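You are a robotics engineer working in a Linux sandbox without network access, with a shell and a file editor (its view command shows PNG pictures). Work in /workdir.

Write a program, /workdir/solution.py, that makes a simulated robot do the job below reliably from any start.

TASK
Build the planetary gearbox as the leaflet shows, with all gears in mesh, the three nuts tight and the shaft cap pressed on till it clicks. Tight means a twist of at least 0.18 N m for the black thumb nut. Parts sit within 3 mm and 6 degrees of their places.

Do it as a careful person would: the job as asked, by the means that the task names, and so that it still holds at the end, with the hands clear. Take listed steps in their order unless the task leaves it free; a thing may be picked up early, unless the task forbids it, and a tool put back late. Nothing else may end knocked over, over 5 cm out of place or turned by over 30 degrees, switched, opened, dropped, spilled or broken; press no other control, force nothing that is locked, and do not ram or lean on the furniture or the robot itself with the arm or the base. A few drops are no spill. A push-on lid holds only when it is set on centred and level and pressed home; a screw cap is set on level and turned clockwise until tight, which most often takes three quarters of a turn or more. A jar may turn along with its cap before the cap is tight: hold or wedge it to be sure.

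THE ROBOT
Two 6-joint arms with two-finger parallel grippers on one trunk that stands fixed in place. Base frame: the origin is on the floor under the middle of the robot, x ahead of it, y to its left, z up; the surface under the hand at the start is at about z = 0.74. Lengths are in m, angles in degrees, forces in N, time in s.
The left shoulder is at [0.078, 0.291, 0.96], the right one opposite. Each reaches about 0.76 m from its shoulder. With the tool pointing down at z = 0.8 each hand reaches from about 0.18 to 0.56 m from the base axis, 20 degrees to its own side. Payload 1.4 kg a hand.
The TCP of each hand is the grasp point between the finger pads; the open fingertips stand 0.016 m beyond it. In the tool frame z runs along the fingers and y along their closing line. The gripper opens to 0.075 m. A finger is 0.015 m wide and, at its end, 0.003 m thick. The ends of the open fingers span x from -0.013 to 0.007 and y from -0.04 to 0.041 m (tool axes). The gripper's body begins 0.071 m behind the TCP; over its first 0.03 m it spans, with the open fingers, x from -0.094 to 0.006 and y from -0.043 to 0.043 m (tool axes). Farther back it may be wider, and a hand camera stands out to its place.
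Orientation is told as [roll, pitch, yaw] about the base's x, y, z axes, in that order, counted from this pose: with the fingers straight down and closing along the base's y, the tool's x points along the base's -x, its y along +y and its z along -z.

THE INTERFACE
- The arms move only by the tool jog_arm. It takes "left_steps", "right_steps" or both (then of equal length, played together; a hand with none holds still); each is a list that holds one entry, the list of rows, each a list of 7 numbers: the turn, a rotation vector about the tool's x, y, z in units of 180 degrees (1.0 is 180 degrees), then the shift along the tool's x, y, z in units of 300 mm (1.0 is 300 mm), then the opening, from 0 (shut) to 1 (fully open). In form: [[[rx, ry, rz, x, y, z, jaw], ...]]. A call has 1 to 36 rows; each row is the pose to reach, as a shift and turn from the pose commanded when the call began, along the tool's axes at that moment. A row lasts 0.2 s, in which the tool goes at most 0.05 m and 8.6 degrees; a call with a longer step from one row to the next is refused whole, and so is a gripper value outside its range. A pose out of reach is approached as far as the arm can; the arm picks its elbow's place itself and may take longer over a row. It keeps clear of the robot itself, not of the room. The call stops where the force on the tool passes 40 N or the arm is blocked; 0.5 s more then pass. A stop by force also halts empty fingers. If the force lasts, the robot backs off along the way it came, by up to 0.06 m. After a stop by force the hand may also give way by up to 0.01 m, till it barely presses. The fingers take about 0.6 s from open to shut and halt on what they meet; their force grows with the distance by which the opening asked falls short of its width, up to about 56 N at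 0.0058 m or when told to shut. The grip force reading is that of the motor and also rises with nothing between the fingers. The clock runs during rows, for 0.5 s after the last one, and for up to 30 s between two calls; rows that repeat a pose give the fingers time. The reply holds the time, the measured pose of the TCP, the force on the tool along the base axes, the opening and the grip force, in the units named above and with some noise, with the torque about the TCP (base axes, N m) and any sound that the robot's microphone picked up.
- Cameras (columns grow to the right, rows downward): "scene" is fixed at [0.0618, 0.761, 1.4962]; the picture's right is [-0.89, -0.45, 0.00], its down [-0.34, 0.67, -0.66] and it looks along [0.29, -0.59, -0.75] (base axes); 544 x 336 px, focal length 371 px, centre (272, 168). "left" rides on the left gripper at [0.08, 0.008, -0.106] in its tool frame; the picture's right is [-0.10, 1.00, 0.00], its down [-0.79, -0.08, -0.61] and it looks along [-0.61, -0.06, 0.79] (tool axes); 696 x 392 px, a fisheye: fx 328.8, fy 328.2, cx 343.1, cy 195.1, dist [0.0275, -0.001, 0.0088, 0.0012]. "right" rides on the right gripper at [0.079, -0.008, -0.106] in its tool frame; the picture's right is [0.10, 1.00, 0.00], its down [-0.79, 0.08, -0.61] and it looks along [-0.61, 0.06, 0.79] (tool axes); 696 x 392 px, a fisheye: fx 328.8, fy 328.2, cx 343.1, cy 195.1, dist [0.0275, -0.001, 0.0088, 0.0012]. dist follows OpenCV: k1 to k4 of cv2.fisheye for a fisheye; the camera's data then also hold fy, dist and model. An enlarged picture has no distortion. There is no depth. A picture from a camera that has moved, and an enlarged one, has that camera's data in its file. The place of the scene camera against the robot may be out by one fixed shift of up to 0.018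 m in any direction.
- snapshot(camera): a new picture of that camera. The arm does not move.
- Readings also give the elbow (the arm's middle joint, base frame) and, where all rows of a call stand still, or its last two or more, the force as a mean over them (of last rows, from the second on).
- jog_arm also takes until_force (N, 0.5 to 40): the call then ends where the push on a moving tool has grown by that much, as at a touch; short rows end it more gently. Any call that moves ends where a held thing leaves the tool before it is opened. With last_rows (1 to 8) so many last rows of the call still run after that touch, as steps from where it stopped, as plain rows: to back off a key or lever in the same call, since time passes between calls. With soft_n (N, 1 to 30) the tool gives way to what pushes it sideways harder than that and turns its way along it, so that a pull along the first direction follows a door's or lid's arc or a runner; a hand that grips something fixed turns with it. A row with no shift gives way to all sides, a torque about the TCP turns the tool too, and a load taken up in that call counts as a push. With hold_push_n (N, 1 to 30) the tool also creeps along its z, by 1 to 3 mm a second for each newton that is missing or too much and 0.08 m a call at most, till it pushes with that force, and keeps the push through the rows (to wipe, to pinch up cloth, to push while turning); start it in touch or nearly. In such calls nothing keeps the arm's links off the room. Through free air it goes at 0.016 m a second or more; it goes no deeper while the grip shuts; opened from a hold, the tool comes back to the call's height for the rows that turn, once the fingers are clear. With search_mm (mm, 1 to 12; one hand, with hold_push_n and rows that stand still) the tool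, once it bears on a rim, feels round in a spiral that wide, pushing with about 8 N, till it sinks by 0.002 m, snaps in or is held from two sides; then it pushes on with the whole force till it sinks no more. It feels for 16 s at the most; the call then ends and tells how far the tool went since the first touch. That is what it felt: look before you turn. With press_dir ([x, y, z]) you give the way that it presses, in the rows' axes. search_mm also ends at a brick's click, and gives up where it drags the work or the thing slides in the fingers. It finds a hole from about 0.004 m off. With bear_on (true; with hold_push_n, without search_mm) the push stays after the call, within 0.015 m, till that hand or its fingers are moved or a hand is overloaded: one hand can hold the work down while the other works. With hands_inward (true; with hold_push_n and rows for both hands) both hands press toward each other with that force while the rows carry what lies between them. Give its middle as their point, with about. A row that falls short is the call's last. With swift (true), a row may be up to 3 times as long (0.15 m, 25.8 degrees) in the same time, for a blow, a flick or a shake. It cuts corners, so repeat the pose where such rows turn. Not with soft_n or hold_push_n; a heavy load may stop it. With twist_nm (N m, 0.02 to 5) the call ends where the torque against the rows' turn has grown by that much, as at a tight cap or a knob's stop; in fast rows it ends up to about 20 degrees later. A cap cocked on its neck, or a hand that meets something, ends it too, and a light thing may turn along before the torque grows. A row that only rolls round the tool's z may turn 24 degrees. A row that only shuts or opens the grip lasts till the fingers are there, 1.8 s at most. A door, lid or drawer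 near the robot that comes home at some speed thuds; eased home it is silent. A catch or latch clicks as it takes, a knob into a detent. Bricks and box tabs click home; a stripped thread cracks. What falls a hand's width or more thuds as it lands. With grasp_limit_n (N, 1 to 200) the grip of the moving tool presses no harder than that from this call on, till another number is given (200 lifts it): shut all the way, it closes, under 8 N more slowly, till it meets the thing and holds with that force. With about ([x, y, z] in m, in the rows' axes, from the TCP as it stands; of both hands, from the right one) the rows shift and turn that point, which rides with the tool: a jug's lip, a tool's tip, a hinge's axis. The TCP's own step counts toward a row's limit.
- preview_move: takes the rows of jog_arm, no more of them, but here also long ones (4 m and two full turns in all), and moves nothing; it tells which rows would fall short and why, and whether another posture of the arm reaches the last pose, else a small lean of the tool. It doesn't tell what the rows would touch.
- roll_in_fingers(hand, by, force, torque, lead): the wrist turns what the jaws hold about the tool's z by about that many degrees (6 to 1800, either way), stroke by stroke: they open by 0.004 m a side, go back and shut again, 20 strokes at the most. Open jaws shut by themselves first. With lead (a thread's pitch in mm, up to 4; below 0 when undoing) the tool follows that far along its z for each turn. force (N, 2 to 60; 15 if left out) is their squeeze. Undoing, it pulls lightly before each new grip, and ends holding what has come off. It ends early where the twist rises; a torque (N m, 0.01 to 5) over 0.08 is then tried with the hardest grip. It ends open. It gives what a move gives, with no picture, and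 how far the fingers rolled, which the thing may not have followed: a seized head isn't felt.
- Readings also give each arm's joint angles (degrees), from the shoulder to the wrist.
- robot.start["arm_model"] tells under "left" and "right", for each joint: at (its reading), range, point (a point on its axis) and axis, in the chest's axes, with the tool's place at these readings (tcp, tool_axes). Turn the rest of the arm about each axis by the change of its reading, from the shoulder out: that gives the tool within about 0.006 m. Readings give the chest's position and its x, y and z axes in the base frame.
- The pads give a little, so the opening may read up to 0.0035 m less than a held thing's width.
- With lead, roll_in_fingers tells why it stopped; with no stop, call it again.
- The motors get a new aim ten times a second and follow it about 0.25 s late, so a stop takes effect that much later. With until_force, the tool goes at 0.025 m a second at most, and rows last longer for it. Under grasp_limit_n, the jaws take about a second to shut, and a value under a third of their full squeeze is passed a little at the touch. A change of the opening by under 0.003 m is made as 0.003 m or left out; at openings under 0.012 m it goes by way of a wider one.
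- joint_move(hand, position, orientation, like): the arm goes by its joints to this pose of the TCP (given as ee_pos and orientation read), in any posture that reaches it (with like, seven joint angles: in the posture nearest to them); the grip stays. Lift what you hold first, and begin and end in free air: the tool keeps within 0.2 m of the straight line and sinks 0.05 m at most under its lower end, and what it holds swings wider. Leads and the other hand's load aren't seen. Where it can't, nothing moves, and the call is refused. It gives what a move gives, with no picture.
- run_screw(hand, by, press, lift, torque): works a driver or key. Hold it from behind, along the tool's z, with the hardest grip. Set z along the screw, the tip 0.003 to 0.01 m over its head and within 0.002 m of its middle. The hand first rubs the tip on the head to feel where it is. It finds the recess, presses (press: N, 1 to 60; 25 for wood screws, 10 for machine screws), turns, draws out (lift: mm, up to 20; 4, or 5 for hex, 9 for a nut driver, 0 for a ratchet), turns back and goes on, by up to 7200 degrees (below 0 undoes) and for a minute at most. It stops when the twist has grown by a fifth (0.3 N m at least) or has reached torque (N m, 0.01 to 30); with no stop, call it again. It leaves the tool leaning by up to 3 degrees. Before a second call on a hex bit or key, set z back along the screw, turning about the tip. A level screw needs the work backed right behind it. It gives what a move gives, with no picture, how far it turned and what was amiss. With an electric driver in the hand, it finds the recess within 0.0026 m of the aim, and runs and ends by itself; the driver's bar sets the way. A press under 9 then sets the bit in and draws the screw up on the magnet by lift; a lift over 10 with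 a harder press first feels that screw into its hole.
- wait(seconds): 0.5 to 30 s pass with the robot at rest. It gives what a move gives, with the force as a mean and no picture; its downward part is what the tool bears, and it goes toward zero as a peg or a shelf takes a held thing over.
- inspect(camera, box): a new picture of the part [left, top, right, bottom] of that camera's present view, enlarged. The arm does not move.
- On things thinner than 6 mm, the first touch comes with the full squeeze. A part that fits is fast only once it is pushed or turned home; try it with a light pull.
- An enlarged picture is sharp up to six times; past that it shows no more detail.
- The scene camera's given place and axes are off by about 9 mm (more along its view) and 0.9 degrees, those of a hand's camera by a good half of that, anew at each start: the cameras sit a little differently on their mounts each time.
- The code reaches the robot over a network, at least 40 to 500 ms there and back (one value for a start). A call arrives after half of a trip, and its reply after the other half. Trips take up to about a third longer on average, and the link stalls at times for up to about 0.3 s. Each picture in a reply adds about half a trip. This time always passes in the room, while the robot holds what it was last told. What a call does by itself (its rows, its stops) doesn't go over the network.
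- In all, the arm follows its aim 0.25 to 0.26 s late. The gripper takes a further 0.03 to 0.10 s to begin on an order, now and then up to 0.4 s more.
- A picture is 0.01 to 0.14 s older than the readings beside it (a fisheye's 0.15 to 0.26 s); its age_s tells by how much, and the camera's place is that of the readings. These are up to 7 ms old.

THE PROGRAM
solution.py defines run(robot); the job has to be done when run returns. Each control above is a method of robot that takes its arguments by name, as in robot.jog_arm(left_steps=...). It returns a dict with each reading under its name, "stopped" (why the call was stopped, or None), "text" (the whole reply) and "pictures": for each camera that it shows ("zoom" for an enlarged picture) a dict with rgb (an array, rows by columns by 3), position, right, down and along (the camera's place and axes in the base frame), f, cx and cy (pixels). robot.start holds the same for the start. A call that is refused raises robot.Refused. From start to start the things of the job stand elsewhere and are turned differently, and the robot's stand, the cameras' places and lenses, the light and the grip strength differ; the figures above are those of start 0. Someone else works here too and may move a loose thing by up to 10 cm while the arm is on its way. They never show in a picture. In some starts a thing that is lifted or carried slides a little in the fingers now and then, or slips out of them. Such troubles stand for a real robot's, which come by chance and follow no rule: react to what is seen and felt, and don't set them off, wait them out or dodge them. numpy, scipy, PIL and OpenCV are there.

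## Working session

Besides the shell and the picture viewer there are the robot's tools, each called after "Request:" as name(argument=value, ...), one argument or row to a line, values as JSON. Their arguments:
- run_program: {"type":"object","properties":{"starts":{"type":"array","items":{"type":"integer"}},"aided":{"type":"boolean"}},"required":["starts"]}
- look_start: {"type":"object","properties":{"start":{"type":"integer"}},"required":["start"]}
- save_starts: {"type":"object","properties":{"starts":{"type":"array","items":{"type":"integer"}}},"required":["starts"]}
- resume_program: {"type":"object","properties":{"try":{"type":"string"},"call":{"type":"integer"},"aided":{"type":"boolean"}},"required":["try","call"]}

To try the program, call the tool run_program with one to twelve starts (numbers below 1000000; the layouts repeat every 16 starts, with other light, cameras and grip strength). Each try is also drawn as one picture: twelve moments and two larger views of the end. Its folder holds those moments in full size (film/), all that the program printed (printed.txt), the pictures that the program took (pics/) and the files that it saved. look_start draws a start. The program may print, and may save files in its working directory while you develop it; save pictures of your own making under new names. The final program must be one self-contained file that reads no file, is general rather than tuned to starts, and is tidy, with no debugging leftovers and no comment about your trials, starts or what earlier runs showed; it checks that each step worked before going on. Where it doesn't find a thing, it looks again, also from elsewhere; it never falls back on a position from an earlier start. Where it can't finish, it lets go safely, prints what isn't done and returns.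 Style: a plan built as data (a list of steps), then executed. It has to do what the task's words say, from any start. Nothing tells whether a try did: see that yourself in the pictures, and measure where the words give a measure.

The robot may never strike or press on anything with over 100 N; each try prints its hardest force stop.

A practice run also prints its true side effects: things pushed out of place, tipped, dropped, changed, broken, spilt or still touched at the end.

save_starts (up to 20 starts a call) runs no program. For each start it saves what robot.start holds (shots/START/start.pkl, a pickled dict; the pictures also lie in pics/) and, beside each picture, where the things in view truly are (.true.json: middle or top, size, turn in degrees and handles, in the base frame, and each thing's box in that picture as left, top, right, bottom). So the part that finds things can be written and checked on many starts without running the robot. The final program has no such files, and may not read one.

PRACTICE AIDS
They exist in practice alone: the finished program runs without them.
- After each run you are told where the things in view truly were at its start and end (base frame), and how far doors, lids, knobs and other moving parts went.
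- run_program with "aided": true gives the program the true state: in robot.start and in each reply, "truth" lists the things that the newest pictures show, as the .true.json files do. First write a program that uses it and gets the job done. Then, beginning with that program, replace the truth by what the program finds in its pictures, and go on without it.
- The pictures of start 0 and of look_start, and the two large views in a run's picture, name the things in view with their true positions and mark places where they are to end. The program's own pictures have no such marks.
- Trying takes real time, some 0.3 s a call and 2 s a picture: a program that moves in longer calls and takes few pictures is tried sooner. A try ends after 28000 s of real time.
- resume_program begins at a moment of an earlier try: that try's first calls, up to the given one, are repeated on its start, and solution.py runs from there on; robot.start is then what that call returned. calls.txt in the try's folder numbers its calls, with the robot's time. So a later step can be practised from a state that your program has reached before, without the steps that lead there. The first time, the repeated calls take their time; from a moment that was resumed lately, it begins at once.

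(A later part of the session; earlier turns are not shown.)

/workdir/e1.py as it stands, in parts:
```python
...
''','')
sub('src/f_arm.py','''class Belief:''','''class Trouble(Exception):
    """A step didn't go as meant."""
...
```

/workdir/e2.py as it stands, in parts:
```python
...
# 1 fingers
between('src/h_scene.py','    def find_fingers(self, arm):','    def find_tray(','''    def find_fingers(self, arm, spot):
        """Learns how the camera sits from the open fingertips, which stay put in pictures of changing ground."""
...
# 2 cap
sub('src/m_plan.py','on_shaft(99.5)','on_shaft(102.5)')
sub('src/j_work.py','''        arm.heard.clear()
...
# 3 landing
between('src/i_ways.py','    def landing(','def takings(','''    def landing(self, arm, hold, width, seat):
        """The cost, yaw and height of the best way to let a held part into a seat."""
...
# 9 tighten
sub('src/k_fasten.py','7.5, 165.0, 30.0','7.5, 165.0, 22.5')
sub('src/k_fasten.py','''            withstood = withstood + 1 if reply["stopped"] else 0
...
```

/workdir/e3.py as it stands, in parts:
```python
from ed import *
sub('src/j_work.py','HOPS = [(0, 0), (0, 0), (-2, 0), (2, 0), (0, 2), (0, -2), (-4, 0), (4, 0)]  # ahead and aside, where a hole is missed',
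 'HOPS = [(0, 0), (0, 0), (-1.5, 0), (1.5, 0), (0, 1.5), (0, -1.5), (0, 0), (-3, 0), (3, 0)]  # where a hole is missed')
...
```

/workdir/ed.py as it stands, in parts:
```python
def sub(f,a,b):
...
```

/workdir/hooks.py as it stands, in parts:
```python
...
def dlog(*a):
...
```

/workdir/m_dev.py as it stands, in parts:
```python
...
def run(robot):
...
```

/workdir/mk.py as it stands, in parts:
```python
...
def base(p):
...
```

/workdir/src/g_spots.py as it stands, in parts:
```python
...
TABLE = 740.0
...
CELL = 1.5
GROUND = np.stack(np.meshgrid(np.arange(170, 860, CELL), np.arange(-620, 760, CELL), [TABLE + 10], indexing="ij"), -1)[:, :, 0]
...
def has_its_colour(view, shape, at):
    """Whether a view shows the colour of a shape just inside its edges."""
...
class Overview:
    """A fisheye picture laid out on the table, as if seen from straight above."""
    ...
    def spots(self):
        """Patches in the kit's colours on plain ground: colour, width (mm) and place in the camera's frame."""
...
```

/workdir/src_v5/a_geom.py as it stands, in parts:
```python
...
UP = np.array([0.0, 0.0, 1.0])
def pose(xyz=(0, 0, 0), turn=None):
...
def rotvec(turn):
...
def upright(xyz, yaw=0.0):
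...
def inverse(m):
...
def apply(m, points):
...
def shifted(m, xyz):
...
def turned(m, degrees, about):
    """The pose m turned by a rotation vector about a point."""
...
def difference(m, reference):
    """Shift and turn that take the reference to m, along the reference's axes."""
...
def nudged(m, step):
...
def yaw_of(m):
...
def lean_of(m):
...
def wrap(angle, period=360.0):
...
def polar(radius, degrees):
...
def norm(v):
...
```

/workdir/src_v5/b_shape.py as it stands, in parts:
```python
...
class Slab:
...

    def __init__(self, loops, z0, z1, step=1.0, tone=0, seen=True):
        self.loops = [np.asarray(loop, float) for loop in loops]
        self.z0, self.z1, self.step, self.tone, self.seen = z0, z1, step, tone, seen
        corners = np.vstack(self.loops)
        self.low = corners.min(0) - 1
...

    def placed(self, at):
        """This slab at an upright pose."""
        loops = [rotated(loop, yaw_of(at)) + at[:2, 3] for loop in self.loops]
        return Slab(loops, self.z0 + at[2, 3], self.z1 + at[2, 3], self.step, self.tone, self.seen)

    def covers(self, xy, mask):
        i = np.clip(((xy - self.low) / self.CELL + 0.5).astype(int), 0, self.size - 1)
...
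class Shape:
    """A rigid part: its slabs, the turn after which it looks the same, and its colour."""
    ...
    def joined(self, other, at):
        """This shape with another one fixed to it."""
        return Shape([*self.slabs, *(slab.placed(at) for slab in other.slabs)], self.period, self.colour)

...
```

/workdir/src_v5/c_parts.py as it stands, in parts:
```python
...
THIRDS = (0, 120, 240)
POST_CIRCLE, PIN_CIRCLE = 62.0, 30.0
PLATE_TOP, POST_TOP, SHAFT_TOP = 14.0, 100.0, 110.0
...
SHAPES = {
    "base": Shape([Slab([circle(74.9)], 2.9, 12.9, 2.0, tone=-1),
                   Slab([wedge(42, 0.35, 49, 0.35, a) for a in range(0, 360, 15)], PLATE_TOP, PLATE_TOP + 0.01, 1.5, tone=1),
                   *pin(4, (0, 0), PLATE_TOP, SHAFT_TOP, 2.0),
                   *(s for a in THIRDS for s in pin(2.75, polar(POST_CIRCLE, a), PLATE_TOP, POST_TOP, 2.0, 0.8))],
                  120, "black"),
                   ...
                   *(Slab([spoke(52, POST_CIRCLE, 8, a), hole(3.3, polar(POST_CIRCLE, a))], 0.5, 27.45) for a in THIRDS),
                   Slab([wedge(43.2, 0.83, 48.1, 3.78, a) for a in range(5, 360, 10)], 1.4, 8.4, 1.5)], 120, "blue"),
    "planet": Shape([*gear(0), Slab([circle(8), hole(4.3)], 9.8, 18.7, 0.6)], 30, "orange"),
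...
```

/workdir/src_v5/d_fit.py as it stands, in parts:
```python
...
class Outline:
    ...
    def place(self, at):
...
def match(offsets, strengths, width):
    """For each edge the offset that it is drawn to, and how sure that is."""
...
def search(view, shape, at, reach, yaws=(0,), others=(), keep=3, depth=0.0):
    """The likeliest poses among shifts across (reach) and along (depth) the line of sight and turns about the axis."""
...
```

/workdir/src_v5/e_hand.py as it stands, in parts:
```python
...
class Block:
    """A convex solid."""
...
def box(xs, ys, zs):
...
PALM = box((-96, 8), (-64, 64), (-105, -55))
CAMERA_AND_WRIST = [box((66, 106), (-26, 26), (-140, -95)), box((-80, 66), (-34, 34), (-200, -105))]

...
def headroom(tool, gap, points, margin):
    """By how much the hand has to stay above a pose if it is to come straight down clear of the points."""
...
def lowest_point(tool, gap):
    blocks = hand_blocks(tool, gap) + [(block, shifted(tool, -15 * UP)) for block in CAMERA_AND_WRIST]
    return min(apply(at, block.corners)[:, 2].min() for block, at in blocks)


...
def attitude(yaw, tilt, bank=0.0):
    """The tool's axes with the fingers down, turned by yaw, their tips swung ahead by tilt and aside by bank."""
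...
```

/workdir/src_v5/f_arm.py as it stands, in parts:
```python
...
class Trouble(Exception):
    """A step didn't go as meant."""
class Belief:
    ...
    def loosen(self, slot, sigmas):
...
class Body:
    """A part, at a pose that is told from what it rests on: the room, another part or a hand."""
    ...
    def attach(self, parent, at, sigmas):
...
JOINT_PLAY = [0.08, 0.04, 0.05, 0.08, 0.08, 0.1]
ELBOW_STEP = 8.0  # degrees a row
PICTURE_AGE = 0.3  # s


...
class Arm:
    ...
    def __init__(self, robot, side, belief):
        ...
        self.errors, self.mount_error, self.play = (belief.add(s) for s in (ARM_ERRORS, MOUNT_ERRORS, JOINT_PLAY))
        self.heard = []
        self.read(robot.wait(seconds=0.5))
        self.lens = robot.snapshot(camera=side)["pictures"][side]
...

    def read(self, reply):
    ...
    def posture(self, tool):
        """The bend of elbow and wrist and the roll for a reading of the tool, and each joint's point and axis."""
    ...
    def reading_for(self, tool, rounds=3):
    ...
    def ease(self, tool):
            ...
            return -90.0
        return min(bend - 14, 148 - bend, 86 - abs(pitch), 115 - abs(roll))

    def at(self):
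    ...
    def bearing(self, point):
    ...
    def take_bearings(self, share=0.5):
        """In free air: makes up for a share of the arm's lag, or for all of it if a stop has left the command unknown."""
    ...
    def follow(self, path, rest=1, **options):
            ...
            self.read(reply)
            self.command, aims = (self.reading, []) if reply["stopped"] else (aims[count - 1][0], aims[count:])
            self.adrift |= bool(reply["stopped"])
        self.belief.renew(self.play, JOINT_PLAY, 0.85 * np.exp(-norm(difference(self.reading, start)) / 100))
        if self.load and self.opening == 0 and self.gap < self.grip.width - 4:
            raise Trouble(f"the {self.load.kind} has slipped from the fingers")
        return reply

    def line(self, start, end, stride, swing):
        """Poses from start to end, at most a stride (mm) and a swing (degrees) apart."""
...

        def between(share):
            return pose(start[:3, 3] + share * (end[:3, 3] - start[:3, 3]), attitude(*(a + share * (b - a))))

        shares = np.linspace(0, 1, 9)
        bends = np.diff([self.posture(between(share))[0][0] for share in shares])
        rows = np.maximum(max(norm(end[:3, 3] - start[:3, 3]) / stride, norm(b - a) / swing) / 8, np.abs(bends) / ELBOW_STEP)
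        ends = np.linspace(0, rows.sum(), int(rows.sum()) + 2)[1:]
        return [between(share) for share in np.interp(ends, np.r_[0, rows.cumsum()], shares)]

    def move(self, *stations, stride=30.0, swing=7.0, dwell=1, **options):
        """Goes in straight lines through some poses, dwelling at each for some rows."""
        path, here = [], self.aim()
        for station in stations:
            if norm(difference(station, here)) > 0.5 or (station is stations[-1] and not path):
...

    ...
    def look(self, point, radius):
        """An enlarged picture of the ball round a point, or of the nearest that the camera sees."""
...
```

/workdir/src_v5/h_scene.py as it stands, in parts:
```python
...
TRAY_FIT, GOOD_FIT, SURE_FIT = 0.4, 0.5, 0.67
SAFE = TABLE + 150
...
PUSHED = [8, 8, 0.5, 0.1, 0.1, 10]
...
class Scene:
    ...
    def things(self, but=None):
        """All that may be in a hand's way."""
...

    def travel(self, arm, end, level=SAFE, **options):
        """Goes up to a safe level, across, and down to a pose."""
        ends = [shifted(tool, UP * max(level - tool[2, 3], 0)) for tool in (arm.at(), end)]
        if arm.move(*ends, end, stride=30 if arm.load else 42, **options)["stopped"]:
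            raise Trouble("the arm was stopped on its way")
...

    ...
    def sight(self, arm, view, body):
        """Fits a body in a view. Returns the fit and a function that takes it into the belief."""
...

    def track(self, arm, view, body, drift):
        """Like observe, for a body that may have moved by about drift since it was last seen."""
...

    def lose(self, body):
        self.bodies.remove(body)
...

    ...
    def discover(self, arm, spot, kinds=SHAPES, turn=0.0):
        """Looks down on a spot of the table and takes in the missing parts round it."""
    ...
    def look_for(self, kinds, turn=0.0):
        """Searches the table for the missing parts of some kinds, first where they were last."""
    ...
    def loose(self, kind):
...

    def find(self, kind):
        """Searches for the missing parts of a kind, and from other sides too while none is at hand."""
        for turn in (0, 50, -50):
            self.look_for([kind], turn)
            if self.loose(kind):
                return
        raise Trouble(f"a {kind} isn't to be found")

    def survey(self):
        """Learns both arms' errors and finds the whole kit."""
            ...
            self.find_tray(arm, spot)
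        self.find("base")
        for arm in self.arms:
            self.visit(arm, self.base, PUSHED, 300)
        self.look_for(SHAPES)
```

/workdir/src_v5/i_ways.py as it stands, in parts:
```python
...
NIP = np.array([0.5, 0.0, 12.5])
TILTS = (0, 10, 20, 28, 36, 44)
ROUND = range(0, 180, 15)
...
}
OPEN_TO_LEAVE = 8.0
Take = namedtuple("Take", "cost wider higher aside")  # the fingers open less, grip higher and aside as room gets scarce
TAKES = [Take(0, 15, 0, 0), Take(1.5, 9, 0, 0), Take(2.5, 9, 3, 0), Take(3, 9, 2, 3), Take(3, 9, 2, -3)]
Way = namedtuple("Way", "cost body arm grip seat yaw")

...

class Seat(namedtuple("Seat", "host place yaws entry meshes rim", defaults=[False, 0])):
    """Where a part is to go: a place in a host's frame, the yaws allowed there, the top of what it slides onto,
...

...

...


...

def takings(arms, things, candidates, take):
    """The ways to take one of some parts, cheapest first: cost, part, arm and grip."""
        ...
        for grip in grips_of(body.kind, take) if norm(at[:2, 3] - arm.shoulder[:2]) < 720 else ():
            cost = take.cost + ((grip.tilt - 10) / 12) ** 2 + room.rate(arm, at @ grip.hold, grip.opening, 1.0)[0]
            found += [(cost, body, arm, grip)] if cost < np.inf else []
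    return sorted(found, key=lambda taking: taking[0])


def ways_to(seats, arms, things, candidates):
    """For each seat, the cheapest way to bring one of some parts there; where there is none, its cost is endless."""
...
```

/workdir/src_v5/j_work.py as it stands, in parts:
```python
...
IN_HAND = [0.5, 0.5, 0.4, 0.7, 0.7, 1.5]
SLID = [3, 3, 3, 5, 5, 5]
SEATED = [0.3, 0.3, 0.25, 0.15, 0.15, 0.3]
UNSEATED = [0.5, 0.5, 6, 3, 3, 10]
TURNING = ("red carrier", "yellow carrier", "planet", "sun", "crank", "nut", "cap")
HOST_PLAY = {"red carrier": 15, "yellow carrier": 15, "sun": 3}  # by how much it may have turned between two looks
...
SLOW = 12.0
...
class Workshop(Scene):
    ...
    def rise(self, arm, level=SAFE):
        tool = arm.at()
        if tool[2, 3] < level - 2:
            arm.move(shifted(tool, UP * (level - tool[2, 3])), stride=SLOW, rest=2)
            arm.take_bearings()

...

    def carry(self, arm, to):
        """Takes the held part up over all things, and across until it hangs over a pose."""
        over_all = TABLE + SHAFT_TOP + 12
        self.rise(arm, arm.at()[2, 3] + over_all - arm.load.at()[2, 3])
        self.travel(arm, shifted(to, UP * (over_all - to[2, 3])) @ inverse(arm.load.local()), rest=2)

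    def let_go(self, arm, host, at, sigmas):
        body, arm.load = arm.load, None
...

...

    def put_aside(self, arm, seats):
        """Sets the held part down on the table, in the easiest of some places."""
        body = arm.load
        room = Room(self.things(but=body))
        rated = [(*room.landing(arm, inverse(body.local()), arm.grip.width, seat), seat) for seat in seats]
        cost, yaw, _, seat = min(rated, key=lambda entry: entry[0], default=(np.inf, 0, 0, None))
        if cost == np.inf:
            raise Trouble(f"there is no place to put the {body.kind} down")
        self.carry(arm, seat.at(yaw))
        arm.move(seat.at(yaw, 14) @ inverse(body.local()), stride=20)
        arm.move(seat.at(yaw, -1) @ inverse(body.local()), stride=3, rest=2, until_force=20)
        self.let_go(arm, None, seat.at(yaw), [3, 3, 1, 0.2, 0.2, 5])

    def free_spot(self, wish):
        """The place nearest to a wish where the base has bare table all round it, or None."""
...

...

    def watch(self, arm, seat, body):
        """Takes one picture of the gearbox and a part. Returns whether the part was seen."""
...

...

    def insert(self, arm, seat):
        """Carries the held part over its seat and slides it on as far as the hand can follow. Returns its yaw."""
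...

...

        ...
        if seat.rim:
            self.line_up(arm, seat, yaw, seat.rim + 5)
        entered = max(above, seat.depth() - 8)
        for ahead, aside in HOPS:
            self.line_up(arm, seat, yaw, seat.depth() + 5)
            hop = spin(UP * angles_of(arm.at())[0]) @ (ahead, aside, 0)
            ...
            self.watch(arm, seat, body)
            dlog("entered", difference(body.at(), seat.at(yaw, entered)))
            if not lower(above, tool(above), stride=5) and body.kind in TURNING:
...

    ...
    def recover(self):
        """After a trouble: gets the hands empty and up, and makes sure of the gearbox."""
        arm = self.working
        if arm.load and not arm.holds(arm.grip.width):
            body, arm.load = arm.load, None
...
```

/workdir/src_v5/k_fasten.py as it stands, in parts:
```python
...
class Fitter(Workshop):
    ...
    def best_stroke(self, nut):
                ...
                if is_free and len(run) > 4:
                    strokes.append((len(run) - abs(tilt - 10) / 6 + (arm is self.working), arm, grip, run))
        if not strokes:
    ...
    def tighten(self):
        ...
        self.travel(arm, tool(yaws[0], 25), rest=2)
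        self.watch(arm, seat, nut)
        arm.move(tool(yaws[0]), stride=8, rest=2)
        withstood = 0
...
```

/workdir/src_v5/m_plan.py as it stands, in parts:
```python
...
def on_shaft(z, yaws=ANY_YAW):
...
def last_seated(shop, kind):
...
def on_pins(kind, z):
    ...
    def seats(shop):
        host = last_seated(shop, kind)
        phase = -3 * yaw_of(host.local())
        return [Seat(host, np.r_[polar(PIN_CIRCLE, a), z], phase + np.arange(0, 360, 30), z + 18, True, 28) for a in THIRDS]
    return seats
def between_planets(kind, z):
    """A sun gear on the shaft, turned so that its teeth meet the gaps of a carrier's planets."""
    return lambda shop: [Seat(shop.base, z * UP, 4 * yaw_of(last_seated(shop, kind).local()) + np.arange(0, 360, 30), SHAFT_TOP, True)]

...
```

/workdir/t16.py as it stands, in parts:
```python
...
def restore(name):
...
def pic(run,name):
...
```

```bash
cd /workdir && python - <<'E'
from ed import *
# ---- shapes: teeth in shade
sub('src/b_shape.py','''    def __init__(self, loops, z0, z1, step=1.0, tone=0, seen=True):
        self.loops = [np.asarray(loop, float) for loop in loops]
        self.z0, self.z1, self.step, self.tone, self.seen = z0, z1, step, tone, seen
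''','''    def __init__(self, loops, z0, z1, step=1.0, tone=0, seen=True, inner=False):
        """Its edges are sought a step apart; tone is 1 if it is brighter than what lies round it and -1 if darker."""
        self.loops = [np.asarray(loop, float) for loop in loops]
        self.z0, self.z1, self.step, self.tone, self.seen, self.inner = z0, z1, step, tone, seen, inner
''')
sub('src/b_shape.py','''        """This slab at an upright pose."""''','''        """This slab built in at an upright pose; an inner one then lies in deep shade."""''')
sub('src/b_shape.py','''self.step, self.tone, self.seen)

    def covers''','''self.step, self.tone, self.seen and not self.inner)

    def covers''')
sub('src/c_parts.py','''for a in range(5, 360, 10)], 1.4, 8.4, 1.5)], 120, "blue"),''','''for a in range(5, 360, 10)], 1.4, 8.4, 1.5, inner=True)],
                  120, "blue"),''')
# ---- hand
sub('src/e_hand.py','''CAMERA_AND_WRIST = [box((66, 106), (-26, 26), (-140, -95)), box((-80, 66), (-34, 34), (-200, -105))]''',
'''CAMERA = Block((x, y, z) for x, z in ((66, -100), (90, -94), (110, -118), (86, -140), (66, -140)) for y in (-26, 26))
CAMERA_AND_WRIST = [CAMERA, box((-80, 66), (-34, 34), (-200, -105))]''')
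sub('src/e_hand.py','shifted(tool, -15 * UP)','shifted(tool, -12 * UP)')
# ---- arm
sub('src/f_arm.py','''ELBOW_STEP = 8.0  # degrees a row
''','''ELBOW_STEP = 8.0  # degrees a row
WRIST_LIMIT = 86.0
''')
sub('src/f_arm.py','''        self.heard = []
''','''        self.heard, self.mishaps = [], []
''')
sub('src/f_arm.py','''86 - abs(pitch), 115 - abs(roll))
''','''WRIST_LIMIT - abs(pitch), 115 - abs(roll))

    def relieved(self, tool):
        """A pose with the fingers swung about their tips as far as the wrist's limit calls for."""
        for _ in range(4):
            (_, pitch, _), axes = self.posture(self.reading_for(tool, 1))
            if abs(pitch) > WRIST_LIMIT + 1:
                tool = turned(tool, -0.8 * (pitch - np.sign(pitch) * WRIST_LIMIT) * axes[3][1], tool[:3, 3])
            else:
                break
        return tool

    def overhead(self, tool, level):
        """Where the hand rises to from a pose: straight up to a level or, at the end of its reach, on a slant."""
        rise, inward = max(level - tool[2, 3], 0), -np.r_[polar(1, self.bearing(tool[:3, 3])), 0]
        ends = [shifted(tool, rise * (UP + slant * inward)) for slant in np.arange(0, 0.4, 0.03)]
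        return next((end for end in ends if self.ease(end) > 2), ends[0])

    def dislike(self, tool):
        """The cost of a pose for being like those at which something went wrong."""
        return 1.5 * sum(norm(bad[:2, 3] - tool[:2, 3]) < 40 and norm(rotvec(inverse(bad) @ tool)) < 16 for bad in self.mishaps)
''')
sub('src/f_arm.py','''            self.command, aims = (self.reading, []) if reply["stopped"] else (aims[count - 1][0], aims[count:])
            self.adrift |= bool(reply["stopped"])
''','''            cut_short = bool(reply["stopped"]) or "out of reach" in reply["text"]
            self.command, aims = (self.reading, []) if cut_short else (aims[count - 1][0], aims[count:])
            self.adrift |= cut_short
''')
sub('src/f_arm.py','''has slipped from the fingers")
        return reply''','''has slipped from the fingers")
        if cut_short and not reply["stopped"] and norm(difference(self.reading, reading)) > 8:
            raise Trouble("a pose is out of the arm's reach")
        return reply''')
between('src/f_arm.py','''        def between(share):''','''    def move(''','''        def between(share):
            tool = pose(start[:3, 3] + share * (end[:3, 3] - start[:3, 3]), attitude(*(a + share * (b - a))))
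            return self.relieved(tool) if 0 < share < 1 else tool

        shares = np.linspace(0, 1, 5 + int(norm(difference(end, start)) / 25))
        marks = [between(share) for share in shares]
        steps = np.array([difference(after, before) for before, after in zip(marks, marks[1:])])
        bends = np.diff([self.posture(mark)[0][0] for mark in marks])
        rows = np.max([norm(steps[:, :3]) / stride, norm(steps[:, 3:]) / swing, np.abs(bends) / ELBOW_STEP], axis=0) + 1e-6
        ends = np.linspace(0, rows.sum(), int(rows.sum()) + 2)[1:]
        return [between(share) for share in np.interp(ends, np.r_[0, rows.cumsum()], shares)]

''')
# ---- scene
sub('src/h_scene.py','''        ends = [shifted(tool, UP * max(level - tool[2, 3], 0)) for tool in (arm.at(), end)]
        if arm.move(*ends, end,''','''        if arm.move(arm.overhead(arm.at(), SAFE), arm.overhead(end, SAFE), end,''')
sub('src/h_scene.py','def travel(self, arm, end, level=SAFE, **options):','def travel(self, arm, end, **options):')
between('src/h_scene.py','    def track(','    def lose(','''    def track(self, arm, view, body, drift, swings=()):
        """Like observe, for a body that may have moved by about drift since it was last seen, or by one of some swings."""
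        fit, take = self.sight(arm, view, body)
        if fit.score < SURE_FIT:
            start = kept = body.anchor, self.belief.spread.copy()
            self.belief.loosen(body.slot, drift)
            for swing, least in [(pose(), GOOD_FIT), *((swing, SURE_FIT - 0.05) for swing in swings)]:
                if fit.score < SURE_FIT:
                    body.anchor = swing @ start[0]
                    moved, take_moved = self.sight(arm, view, body)
                    if moved.score > max(fit.score + 0.05, least):
                        fit, take, kept = moved, take_moved, (body.anchor, self.belief.spread)
            body.anchor, self.belief.spread = kept
        if fit.score >= GOOD_FIT:
            take()
        return fit.score >= GOOD_FIT

''')
between('src/h_scene.py','    def find(self, kind):','    def survey(','''    def find(self, kind):
        """Makes sure that a loose part of a kind is known, searching from one side after another."""
        for turn in (0, 50, -50):
            if not self.loose(kind):
                self.look_for([kind], turn)
        if not self.loose(kind):
            raise Trouble(f"a {kind} isn't to be found")

''')
# ---- ways
sub('src/i_ways.py','TILTS = (0, 10, 20, 28, 36, 44)','TILTS = (0, 10, 20, 28, 36, 44, 49)')
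between('src/i_ways.py','class Seat(','def takings(','''class Seat(namedtuple("Seat", "host place yaws entry gearing rim", defaults=[None, 0])):
    """Where a part is to go: a place in a host's frame, the yaws allowed there, the top of what it slides onto,
    the carrier whose turn its teeth follow and by what ratio, and how high over the seat a rim stands close beside it."""

    def at(self, yaw, above=0.0):
        local = upright(self.place + above * UP, yaw)
        return self.host.at() @ local if self.host else local

    def depth(self):
        return self.entry - self.place[2]

    def meshed(self, yaw):
        """The nearest yaw at which the teeth fit into the gaps."""
        return yaw + wrap(self.gearing[1] * yaw_of(self.gearing[0].local()) - yaw, TOOTH) if self.gearing else yaw


class Room:
    """Rates poses of the hand among the things as they stand."""

    def __init__(self, bodies):
        self.points = np.vstack([SHOULDER_PLATE, *(apply(body.at(), body.shape.skin) for body in bodies)])
        self.known = {}

    def rate(self, arm, tool, gap, most, slant=False):
        """The strain of going down to a pose and the height at which the hand has to stop above it, at most `most`."""
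        key = (arm.side, gap, *np.round(tool[:3].ravel(), 1))
        if key not in self.known:
            self.known[key] = np.inf, 0.0
            if arm.ease(tool) > 2:
                above = max(headroom(tool, gap, self.points, 2.0), TABLE - lowest_point(tool, gap))
                ease = min(arm.ease(shifted(tool, UP * rise)) for rise in (above, max(SAFE - tool[2, 3], 0)))
                if ease > 2 or (slant and arm.ease(shifted(tool, 35 * UP)) > 2 and arm.ease(arm.overhead(tool, SAFE)) > 2):
                    self.known[key] = (np.clip(22 - ease, 0, 25) / 10) ** 2, above
        strain, above = self.known[key]
        return (strain + above / 7 if above <= most else np.inf), above

    def landing(self, arm, hold, width, seat):
        """The cost, yaw and height of the best way to let a held part into a seat."""
        def rated(yaw):
            tool, most = seat.at(yaw) @ hold, max(seat.depth() - 6, 1.5)
            cost, above = self.rate(arm, tool, width + OPEN_TO_LEAVE, most)
            if cost < np.inf:
                cost, above = max((cost, above), self.rate(arm, tool, width, most))
            return cost + arm.dislike(tool) + bool(seat.gearing) * max(above - 7, 0), yaw, above

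        return min(rated(seat.meshed(yaw)) for yaw in seat.yaws)


''')
sub('src/i_ways.py','''            cost = take.cost + ((grip.tilt - 10) / 12) ** 2 + room.rate(arm, at @ grip.hold, grip.opening, 1.0)[0]
            found += [(cost, body, arm, grip)] if cost < np.inf else []''','''            strain, _ = room.rate(arm, at @ grip.hold, grip.opening, 1.0, slant=body.parent is None)
            if strain < np.inf:
                found.append((take.cost + ((grip.tilt - 10) / 12) ** 2 + strain + arm.dislike(at @ grip.hold), body, arm, grip))''')
sub('src/i_ways.py','''OPEN_TO_LEAVE = 8.0
''','''OPEN_TO_LEAVE = 8.0
TOOTH = 30  # degrees from one tooth of a planet or sun to the next
SHOULDER_PLATE = np.array(list(itertools.product(range(114, 163, 12), range(-440, 441, 10), [860])), float)
''')
sub('src/m_plan.py','''        phase = -3 * yaw_of(host.local())
        return [Seat(host, np.r_[polar(PIN_CIRCLE, a), z], phase + np.arange(0, 360, 30), z + 18, True, 28) for a in THIRDS]''',
'''        return [Seat(host, np.r_[polar(PIN_CIRCLE, a), z], range(0, 360, TOOTH), z + 18, (host, -3), 28) for a in THIRDS]''')
sub('src/m_plan.py','''4 * yaw_of(last_seated(shop, kind).local()) + np.arange(0, 360, 30), SHAFT_TOP, True)]''','''range(0, 360, TOOTH), SHAFT_TOP, (last_seated(shop, kind), 4))]''')
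# ---- work
sub('src/j_work.py','''SEATED = [0.3,''','''PIVOTS = [turned(pose(), (0, angle, 0), NIP) for angle in (14, -14, 28, -28)]  # of a part about the fingers' closing line
SEATED = [0.3,''')
sub('src/j_work.py','''        tool = arm.at()
        if tool[2, 3] < level - 2:
            arm.move(shifted(tool, UP * (level - tool[2, 3])), stride=SLOW, rest=2)
''','''        if arm.at()[2, 3] < level - 2:
            arm.move(arm.overhead(arm.at(), level), stride=SLOW, rest=2)
''')
between('src/j_work.py','    def carry(','    def let_go(','''    def carry(self, arm, to):
        """Takes the held part up over all things, and across until it hangs over a pose."""
        over_all, hold = TABLE + SHAFT_TOP + 10 + 0.25 * arm.load.shape.radius, arm.grip.hold
        self.rise(arm, over_all + hold[2, 3])
        self.travel(arm, arm.overhead(to @ hold, over_all + hold[2, 3]), rest=2)

''')
between('src/j_work.py','    def put_aside(','    def free_spot(','''    def put_aside(self, arm, seats):
        """Sets the held part down on the table, which levels it, in the easiest of some places."""
        body, grip = arm.load, arm.grip
        room = Room(self.things(but=body))
        rated = [(*room.landing(arm, grip.hold, grip.width, seat), seat) for seat in seats]
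        cost, yaw, _, seat = min(rated, key=lambda entry: entry[0], default=(np.inf, 0, 0, None))
        if cost == np.inf:
            raise Trouble(f"there is no place to put the {body.kind} down")
        self.carry(arm, seat.at(yaw))
        arm.move(seat.at(yaw, 10 + 0.4 * body.shape.radius) @ grip.hold, stride=20)
        arm.move(seat.at(yaw, -1) @ grip.hold, stride=3, rest=2, until_force=20)
        self.let_go(arm, None, seat.at(yaw), [3, 3, 1, 0.2, 0.2, 5])

''')
between('src/j_work.py','    def watch(','    def insert(','''    def watch(self, arm, seat, body, swings=()):
        """Takes one picture of the gearbox, which may have been swung round, and a part. Returns whether the part was seen."""
        self.belief.loosen(self.base.slot, [0.3, 0.3, 0, 0, 0, 0.2])
        middle = 0.65 * apply(body.at(), UP * body.shape.height / 3) + 0.35 * apply(self.base.at(), 40 * UP)
        view = arm.look(middle, 80)
        if not self.track(arm, view, self.base, PUSHED, swings):
            raise Trouble("the gearbox isn't seen where it was")
        if seat.host is not self.base:
            self.belief.loosen(seat.host.slot, [0.05, 0.05, 0, 0, 0, 1])
            self.track(arm, view, seat.host, [0, 0, 0, 0, 0, HOST_PLAY[seat.host.kind]])
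        return self.track(arm, view, body, *((SLID, PIVOTS) if body is arm.load else (UNSEATED,)))

    def line_up(self, arm, seat, yaw, above):
        """Brings the held part to a height over its seat, looking and correcting until it is there. Returns its yaw."""
        body = arm.load
        for attempt in range(5):
            if not self.watch(arm, seat, body):
                raise Trouble(f"the {body.kind} isn't seen in the hand")
            if norm(difference(body.local() @ arm.grip.hold, pose())[3:5]) > 11:
                raise Trouble(f"the {body.kind} has tipped in the fingers")
            yaw = seat.meshed(yaw)
            miss = difference(body.at(), seat.at(yaw, above))
            dlog("miss", miss)
            if norm(miss[:2]) < 0.9 + 0.25 * attempt and -2.5 < miss[2] < 4.5 and norm(miss[3:]) < 2 + 0.5 * attempt:
                return yaw
            if attempt:
                arm.take_bearings(0.7)
            goal = seat.at(yaw, above) @ inverse(body.local())
            arm.move(shifted(goal, UP * max(miss[2], 0)), goal, stride=SLOW, rest=3)
        raise Trouble(f"the {body.kind} can't be lined up with its seat")

''')
sub('src/j_work.py','''            self.line_up(arm, seat, yaw, seat.rim + 5)''','''            yaw = self.line_up(arm, seat, yaw, seat.rim + 5)''')
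sub('src/j_work.py','''            self.line_up(arm, seat, yaw, seat.depth() + 5)''','''            yaw = self.line_up(arm, seat, yaw, seat.depth() + 5)''')
sub('src/j_work.py','''            dlog("entered",''','''            yaw = seat.meshed(yaw)
            dlog("entered",''')
sub('src/j_work.py','''        """After a trouble: gets the hands empty and up, and makes sure of the gearbox."""
        arm = self.working
''','''        """After a trouble: gets the hands empty and up, makes sure of the gearbox, and looks for what has gone astray."""
        arm = self.working
        arm.mishaps.append(arm.at())
''')
sub('src/j_work.py','''            self.find("base")

    def leave''','''            self.find("base")
        self.look_for({body.kind for body in self.missing if body.met})

    def leave''')
# ---- fasten
sub('src/k_fasten.py','''                    strokes.append((len(run) - abs(tilt - 10) / 6 + (arm is self.working), arm, grip, run))''',
'''                    dislike = arm.dislike(seat.at(run[0]) @ grip.hold)
                    strokes.append((len(run) - abs(tilt - 10) / 6 + (arm is self.working) - 3 * dislike, arm, grip, run))''')
sub('src/k_fasten.py','''                self.watch(arm, seat, nut)
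                if norm(''','''                self.watch(arm, seat, nut, [turned(pose(), -UP * share * turn, nut.at()[:3, 3]) for share in (0.5, 1) if last])
                if norm(''')
E
python build.py hooks.py m_dev.py; grep -n "meshes" src/*.py
```

```text
(no output)
```

```bash
cd /workdir && python - <<'E'
from ed import *
sub('src/j_work.py','norm(difference(body.local() @ arm.grip.hold, pose())[3:5]) > 11','lean_of(arm.grip.hold @ body.local()) > 11')
sub('src/f_arm.py','if self.ease(end) > 2), ends[0])','if self.posture(self.reading_for(end, 1))[0][0] > LEAST_BEND), ends[0])')
sub('src/f_arm.py','min(bend - 14, 148','min(bend - LEAST_BEND, 148')
sub('src/f_arm.py','WRIST_LIMIT = 86.0','LEAST_BEND, WRIST_LIMIT = 14.0, 86.0')
sub('src/i_ways.py','arm.ease(arm.overhead(tool, SAFE)) > 2)','arm.ease(arm.overhead(tool, SAFE)) > 0)')
E
cat > t41.py <<'E'
from t16 import *
import re
def fix(shop):
    for a in shop.arms: a.mishaps=[]
    return shop
def inhand(run):
    L=open(f'runs/{run}/dev.txt').read().split('\n'); gap=0
    for i,l in enumerate(L):
        g=re.search(r' gap ([\d.]+)',l); gap=float(g[1]) if g else gap
        if '] miss ' in l:
            m=re.match(r'\[(\d+) \d+s\] fit (\d+) (\w) (.*) score ([\d.]+) n (\d+) d \[(.*)\] at \[(.*)\] yaw (\S+)',L[i-1])
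            if m[4] in L[i-2].split(' score')[0]: m=re.match(r'\[(\d+) \d+s\] fit (\d+) (\w) (.*) score ([\d.]+) n (\d+) d \[(.*)\] at \[(.*)\] yaw (\S+)',L[i-2])
            yield int(m[1]),m[3],m[4],float(m[5]),np.array(m[8].split(),float),float(m[9]),gap,np.array(m[7].split(),float)
import collections; res=collections.defaultdict(list)
for run in sys.argv[1:]:
    for call,side,kind,score,xyz,yaw,gap,d in inhand(run):
        if score>=0.67: continue
        view,arm,shop=view_at(run,call,side); arm.gap=gap
        body=Body(shop.belief,kind); at=upright(xyz,yaw)
        if score<0.5: at=nudged(at,-d)
        body.attach(arm,at,IN_HAND); shop.bodies=[b for b in shop.bodies if b is shop.base]; a0=body.anchor; sc=[]
        s0=shop.sight
        def sight(*a): r=s0(*a); sc.append(r[0].score); return r
        shop.sight=sight; t=time.time()
        ok=shop.track(arm,view,body,SLID,PIVOTS); lean=lean_of(inverse(a0)@body.local())
        res[kind].append((sc[0],max(sc[2:],default=0),lean))
        if body.anchor is not a0 and not np.allclose(body.anchor,a0) or lean>6: print(run,call,kind,score,np.round(sc,2),'lean %.0f'%lean,'%.1fs'%(time.time()-t))
for k,v in res.items(): v=np.array(v); print(k,len(v),'first',np.round(np.percentile(v[:,0],[0,50]),2),'pivot gain',np.round(np.percentile(v[:,1]-v[:,0],[50,90,100]),2))
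E
timeout 560 python t41.py 035_start55 035_start49 035_start63 035_start57 035_start61
```

```text
035_start55 172 red carrier 0.42 [0.28 0.54 0.53 0.32 0.81] lean 30 2.1s
red carrier 1 first [0.28 0.28] pivot gain [0.53 0.53 0.53]
planet 21 first [0.59 0.64] pivot gain [0.01 0.03 0.04]
sun 4 first [0.6  0.61] pivot gain [0.03 0.04 0.04]
nut 9 first [0.53 0.61] pivot gain [0.01 0.02 0.04]
crank 1 first [0.55 0.55] pivot gain [-0.55 -0.55 -0.55]
```

```bash
cd /workdir && python - <<'E'
from ed import *
sub('src/h_scene.py','for swing, least in [(pose(), GOOD_FIT), *((swing, SURE_FIT - 0.05) for swing in swings)]:','for swing, doubt in [(pose(), 0.0), *((swing, 0.08) for swing in swings)]:')
sub('src/h_scene.py','max(fit.score + 0.05, least):','max(fit.score + 0.05, GOOD_FIT) + doubt:')
E
cat > t42.py <<'E'
from t16 import *
shop=restore(sorted(glob.glob('runs/035_start54/state_24*'))[1])
for a in shop.arms: a.mishaps=[]
cap=shop.loose('cap')[0]
for dx in (0,10,20,30):
    cap.anchor=shifted(cap.anchor,(10 if dx else 0,0,0)); t=time.time()
    w,=ways_to(on_shaft(102.5)(shop),shop.arms,shop.things(),[cap]); print(cap.at()[:3,3],w.cost,w.arm and (w.arm.side,w.grip.tilt),time.time()-t, [(round(c,1),a.side,g.tilt) for c,_,a,g in takings(shop.arms,shop.things(),[cap],TAKES[0])[:3]])
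# random travels
rng=np.random.default_rng(0); arm=shop.left; worst=[]; t=time.time()
def rnd():
    while 1:
        p=np.array([rng.uniform(200,680),rng.uniform(-200,620),rng.uniform(890,980)])
        T=pose(p,attitude(arm.bearing(p)+rng.uniform(-110,110),rng.uniform(-10,45),rng.uniform(-10,10)))
        if arm.ease(T)>2: return T
for k in range(400):
    a,b=rnd(),rnd(); P=[a,*arm.line(a,b,42,7)]; R=[arm.reading_for(p) for p in P]
    d=np.array([difference(q,p) for p,q in zip(R,R[1:])]); po=np.array([arm.posture(r)[0] for r in R])
    worst.append((norm(d[:,:3]).max(),norm(d[:,3:]).max(),np.abs(po[:,1]).max(),po[:,0].min(),po[:,0].max(),np.abs(po[:,2]).max(),len(P)))
w=np.array(worst); print(np.percentile(w,[0,1,50,95,99,100],axis=0),time.time()-t)
E
python t42.py; python - <<'E'
import pickle; s=pickle.load(open('/workdir/shots/0/start.pkl','rb')); print([(j.get('range')) for j in s['arm_model']['left']['joints']] if 'joints' in s['arm_model']['left'] else s['arm_model']['left'])
E
```

```text
[658.52   7.06 741.63] 12.353794168403903 ('right', 49) 1.2102904319763184 [(np.float64(12.4), 'right', 49), (np.float64(12.7), 'right', 49), (np.float64(14.2), 'left', 49)]
[668.52   7.06 741.63] 16.8125 ('left', 49) 1.0503737926483154 [(np.float64(16.8), 'left', 49), (np.float64(16.8), 'right', 49), (np.float64(16.9), 'right', 49)]
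[678.52   7.06 741.63] 16.897928868601106 ('right', 49) 0.9701333045959473 [(np.float64(16.9), 'right', 49)]
[688.52   7.06 741.63] inf None 0.6894083023071289 []
[[  1.75   0.71  27.84  17.02  39.09   7.36   4.  ]
 [  3.37   1.06  39.26  20.17  48.22  13.58   5.  ]
 [ 23.27   6.7   70.08  65.55 103.68  69.23  14.  ]
 [ 40.73   6.99  82.65 104.21 128.04 105.01  29.05]
 [ 41.22   7.05  83.86 115.7  136.91 110.35  36.01]
 [ 41.51   7.22  86.86 128.11 139.15 120.68  40.  ]] 11.98434042930603
{'at': [27.72, 10.94, 0.0, 82.26, 86.72, 89.77, 27.62], 'range': [[-148.0, 173.0], [-88.0, 118.0], [0.0, 0.0], [2.0, 175.0], [-88.0, 88.0], [2.0, 178.0], [-118.0, 118.0]], 'point': [[0.06, 0.3, -0.0409], [0.0777, 0.2907, 0.0], [0.0777, 0.2907, 0.0], [0.1221, 0.2674, 0.2592], [0.3416, 0.152, 0.3054], [0.3766, 0.1336, 0.2315], [0.3416, 0.1519, 0.1961]], 'axis': [[0.0, 0.0, -1.0], [0.4651, 0.8853, 0.0], [0.0, 0.0, 0.0], [0.4651, 0.8853, 0.0], [0.4651, 0.8853, 0.0], [0.8853, -0.4651, 0.0013], [0.0007, 0.0042, 1.0]], 'slides': [False, False, False, False, False, False, False], 'tcp': [0.2976, 0.1514, 0.0651], 'tool_axes': [[-1.0, 0.0018, 0.0007], [0.0018, 1.0, -0.0042], [-0.0007, -0.0042, -1.0]]}
```

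```bash
cd /workdir && cat > t43.py <<'E'
from t16 import *
import load
for run in ('035_start50','033_start26','033_start34','035_start61'):
    snaps=[int(l.split()[0]) for l in open(f'runs/{run}/calls.txt') if l.split()[-1:]==['snapshot']]
    names=sorted((os.path.basename(f)[:-5] for f in glob.glob(f'runs/{run}/pics/*_[lr]*t.json')),key=lambda n:int(n.split('_')[0]))
    n=0
    for name in names:
        k=int(name.split('_')[0])
        if k<200: continue
        shop=state_near(run,k); arm=shop.left if 'left' in name else shop.right; p=pic(run,name); cam=true_cam(arm,p); arm.gap=30
        b=shop.base.at()[:3,3]
        if norm((b-cam[:3,3])[:2])>220: continue
        arm.overview=lambda p=p:p['rgb']; o=Overview(arm); i,j=np.round((b[:2]-GROUND[0,0,:2])/CELL).astype(int)
        if not o.valid[i,j]: continue
        print(run,name,shop.k,[(c,round(w),round(norm((apply(cam,q)-b)[:2]))) for c,w,q in o.spots() if norm((apply(cam,q)-b)[:2])<90 and w>60]); n+=1
        if n>5: break
def dlog(*a): print('   ',*a)
t16.dlog=dlog if 0 else None
E
sed -i '/^def dlog/,$d' t43.py; cat >> t43.py <<'E'
for run in ('035_start50','035_start61','035_start63'):
    for call,side,score,xyz,yaw in list(logged_fits(run,'base'))[10::28]:
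        view,arm,shop=view_at(run,call,side); print(run,call,shop.k,has_its_colour(view,shop.base.shape,upright(xyz,yaw)),end='; ')
E
python t43.py
```

```text
035_start50 258_left 8 [('blue', 66, 73), ('blue', 143, 12), ('black', 115, 46), ('black', 115, 46)]
035_start50 333_left 9 [('blue', 144, 14), ('black', 114, 48), ('black', 114, 48)]
035_start50 400_left 9 [('blue', 143, 14), ('black', 115, 46), ('black', 114, 46)]
035_start50 469_left 10 [('blue', 143, 15), ('black', 114, 48), ('black', 114, 48)]
035_start50 565_left 13 [('blue', 153, 5), ('black', 114, 47), ('black', 114, 47)]
035_start50 629_left 14 [('blue', 153, 5), ('black', 113, 48), ('black', 113, 48)]
033_start26 796_left 24 [('blue', 171, 30), ('black', 114, 44), ('black', 114, 44)]
033_start26 798_left 24 [('blue', 190, 42), ('black', 114, 46), ('black', 114, 46)]
033_start26 847_left 24 [('blue', 168, 31)]
033_start26 902_left 24 [('blue', 190, 42), ('black', 116, 45), ('black', 116, 45)]
033_start26 940_left 24 [('blue', 170, 32)]
033_start26 996_left 24 [('blue', 190, 42), ('black', 114, 46), ('black', 114, 46)]
033_start34 278_left 7 [('blue', 148, 29), ('black', 61, 65)]
033_start34 293_left 7 [('blue', 150, 27)]
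033_start34 313_left 7 [('blue', 154, 27)]
033_start34 331_right 7 [('blue', 138, 35)]
033_start34 380_left 7 [('blue', 149, 28)]
033_start34 395_left 7 [('blue', 150, 29)]Traceback (most recent call last):
  File "/workdir/t43.py", line 19, in <module>
    view,arm,shop=view_at(run,call,side); print(run,call,shop.k,has_its_colour(view,shop.base.shape,upright(xyz,yaw)),end='; ')
                                                                ~~~~~~~~~~~~~~^^^^^^^^^^^^^^^^^^^^^^^^^^^^^^^^^^^^^^^
  File "/workdir/src/g_spots.py", line 41, in has_its_colour
    dlog("colour", shape.colour, "%.0f %.2f %.2f" % (hue, saturation, value))
    ^^^^
NameError: name 'dlog' is not defined
```

```bash
cd /workdir && python - <<'E'
from ed import *
sub('src/b_shape.py','''        """This shape with another one fixed to it."""
        return Shape([*self.slabs, *(slab.placed(at) for slab in other.slabs)], self.period, self.colour)''','''        """This shape with another one fixed to it, whose colour it takes on if that is a large one."""
        colour = other.colour if other.radius > self.radius / 2 else self.colour
        return Shape([*self.slabs, *(slab.placed(at) for slab in other.slabs)], self.period, colour)''')
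E
cat > t43.py <<'E'
from t16 import *
import load,t16
for m in (load,t16): m.dlog=lambda *a:None
for run,names in (('035_start50',['258_left','469_left','629_left']),('033_start26',['796_left','798_left','847_left']),('033_start34',['278_left','293_left','331_right'])):
    for name in names:
        shop=state_near(run,int(name.split('_')[0])); arm=shop.left if 'left' in name else shop.right; p=pic(run,name); cam=true_cam(arm,p); arm.gap=30
        base=shop.base; b=base.at(); S=SHAPES['base']
        for x in shop.seated:
            if x.kind not in TURNING: S=S.joined(x.shape,upright(x.seat.place))
        base.shape=S; base.anchor=shifted(base.anchor,(70,40,0)); shop.lose(base)
        arm.overview=lambda:p['rgb']; arm.look=lambda *a:undist(arm,p,700,(1400,1200)); shop.travel=lambda *a,**k:None; shop.working=arm; shop.vantage=lambda *a,**k:pose()
        sc=[]; s0=shop.sight
        def sight(*a): r=s0(*a); sc.append(round(r[0].score,2)); return r
        shop.sight=sight; shop.discover(arm,b[:2,3],['base']); print(run,name,S.colour,sc,base in shop.bodies,difference(base.at(),b))
E
python t43.py
```

```text
035_start50 258_left blue [np.float64(0.59), np.float64(0.6)] True [-1.1   0.01  1.13  0.01  0.17  0.45]
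035_start50 469_left blue [np.float64(0.6), np.float64(0.62)] True [-2.02 -0.21  0.65  0.02  0.13  0.19]
035_start50 629_left blue [np.float64(0.6), np.float64(0.6)] True [-1.56 -0.5   0.48 -0.09  0.15 -0.12]
033_start26 796_left blue [np.float64(0.51)] False [11.92 -2.39  3.32  0.11 -0.01 -0.  ]
033_start26 798_left blue [np.float64(0.46)] False [22.53 -2.42  3.32  0.11 -0.01 -0.  ]
033_start26 847_left blue [np.float64(0.39)] False [12.54 12.29  3.35  0.11 -0.01 -0.  ]
033_start34 278_left blue [np.float64(0.52)] False [ 7.38 15.31  2.69  0.07 -0.07 -0.  ]
033_start34 293_left blue [np.float64(0.49)] False [10.59 10.09  2.69  0.07 -0.07 -0.  ]
033_start34 331_right blue [np.float64(0.54)] False [16.68  8.12  2.69  0.07 -0.07 -0.  ]
```

```bash
cd /workdir && python build.py hooks.py m_dev.py && cat cfg.py && df -h /workdir | tail -1
```

```text
attempts=8
/dev/vda        252G   11G   72G  13% /
```

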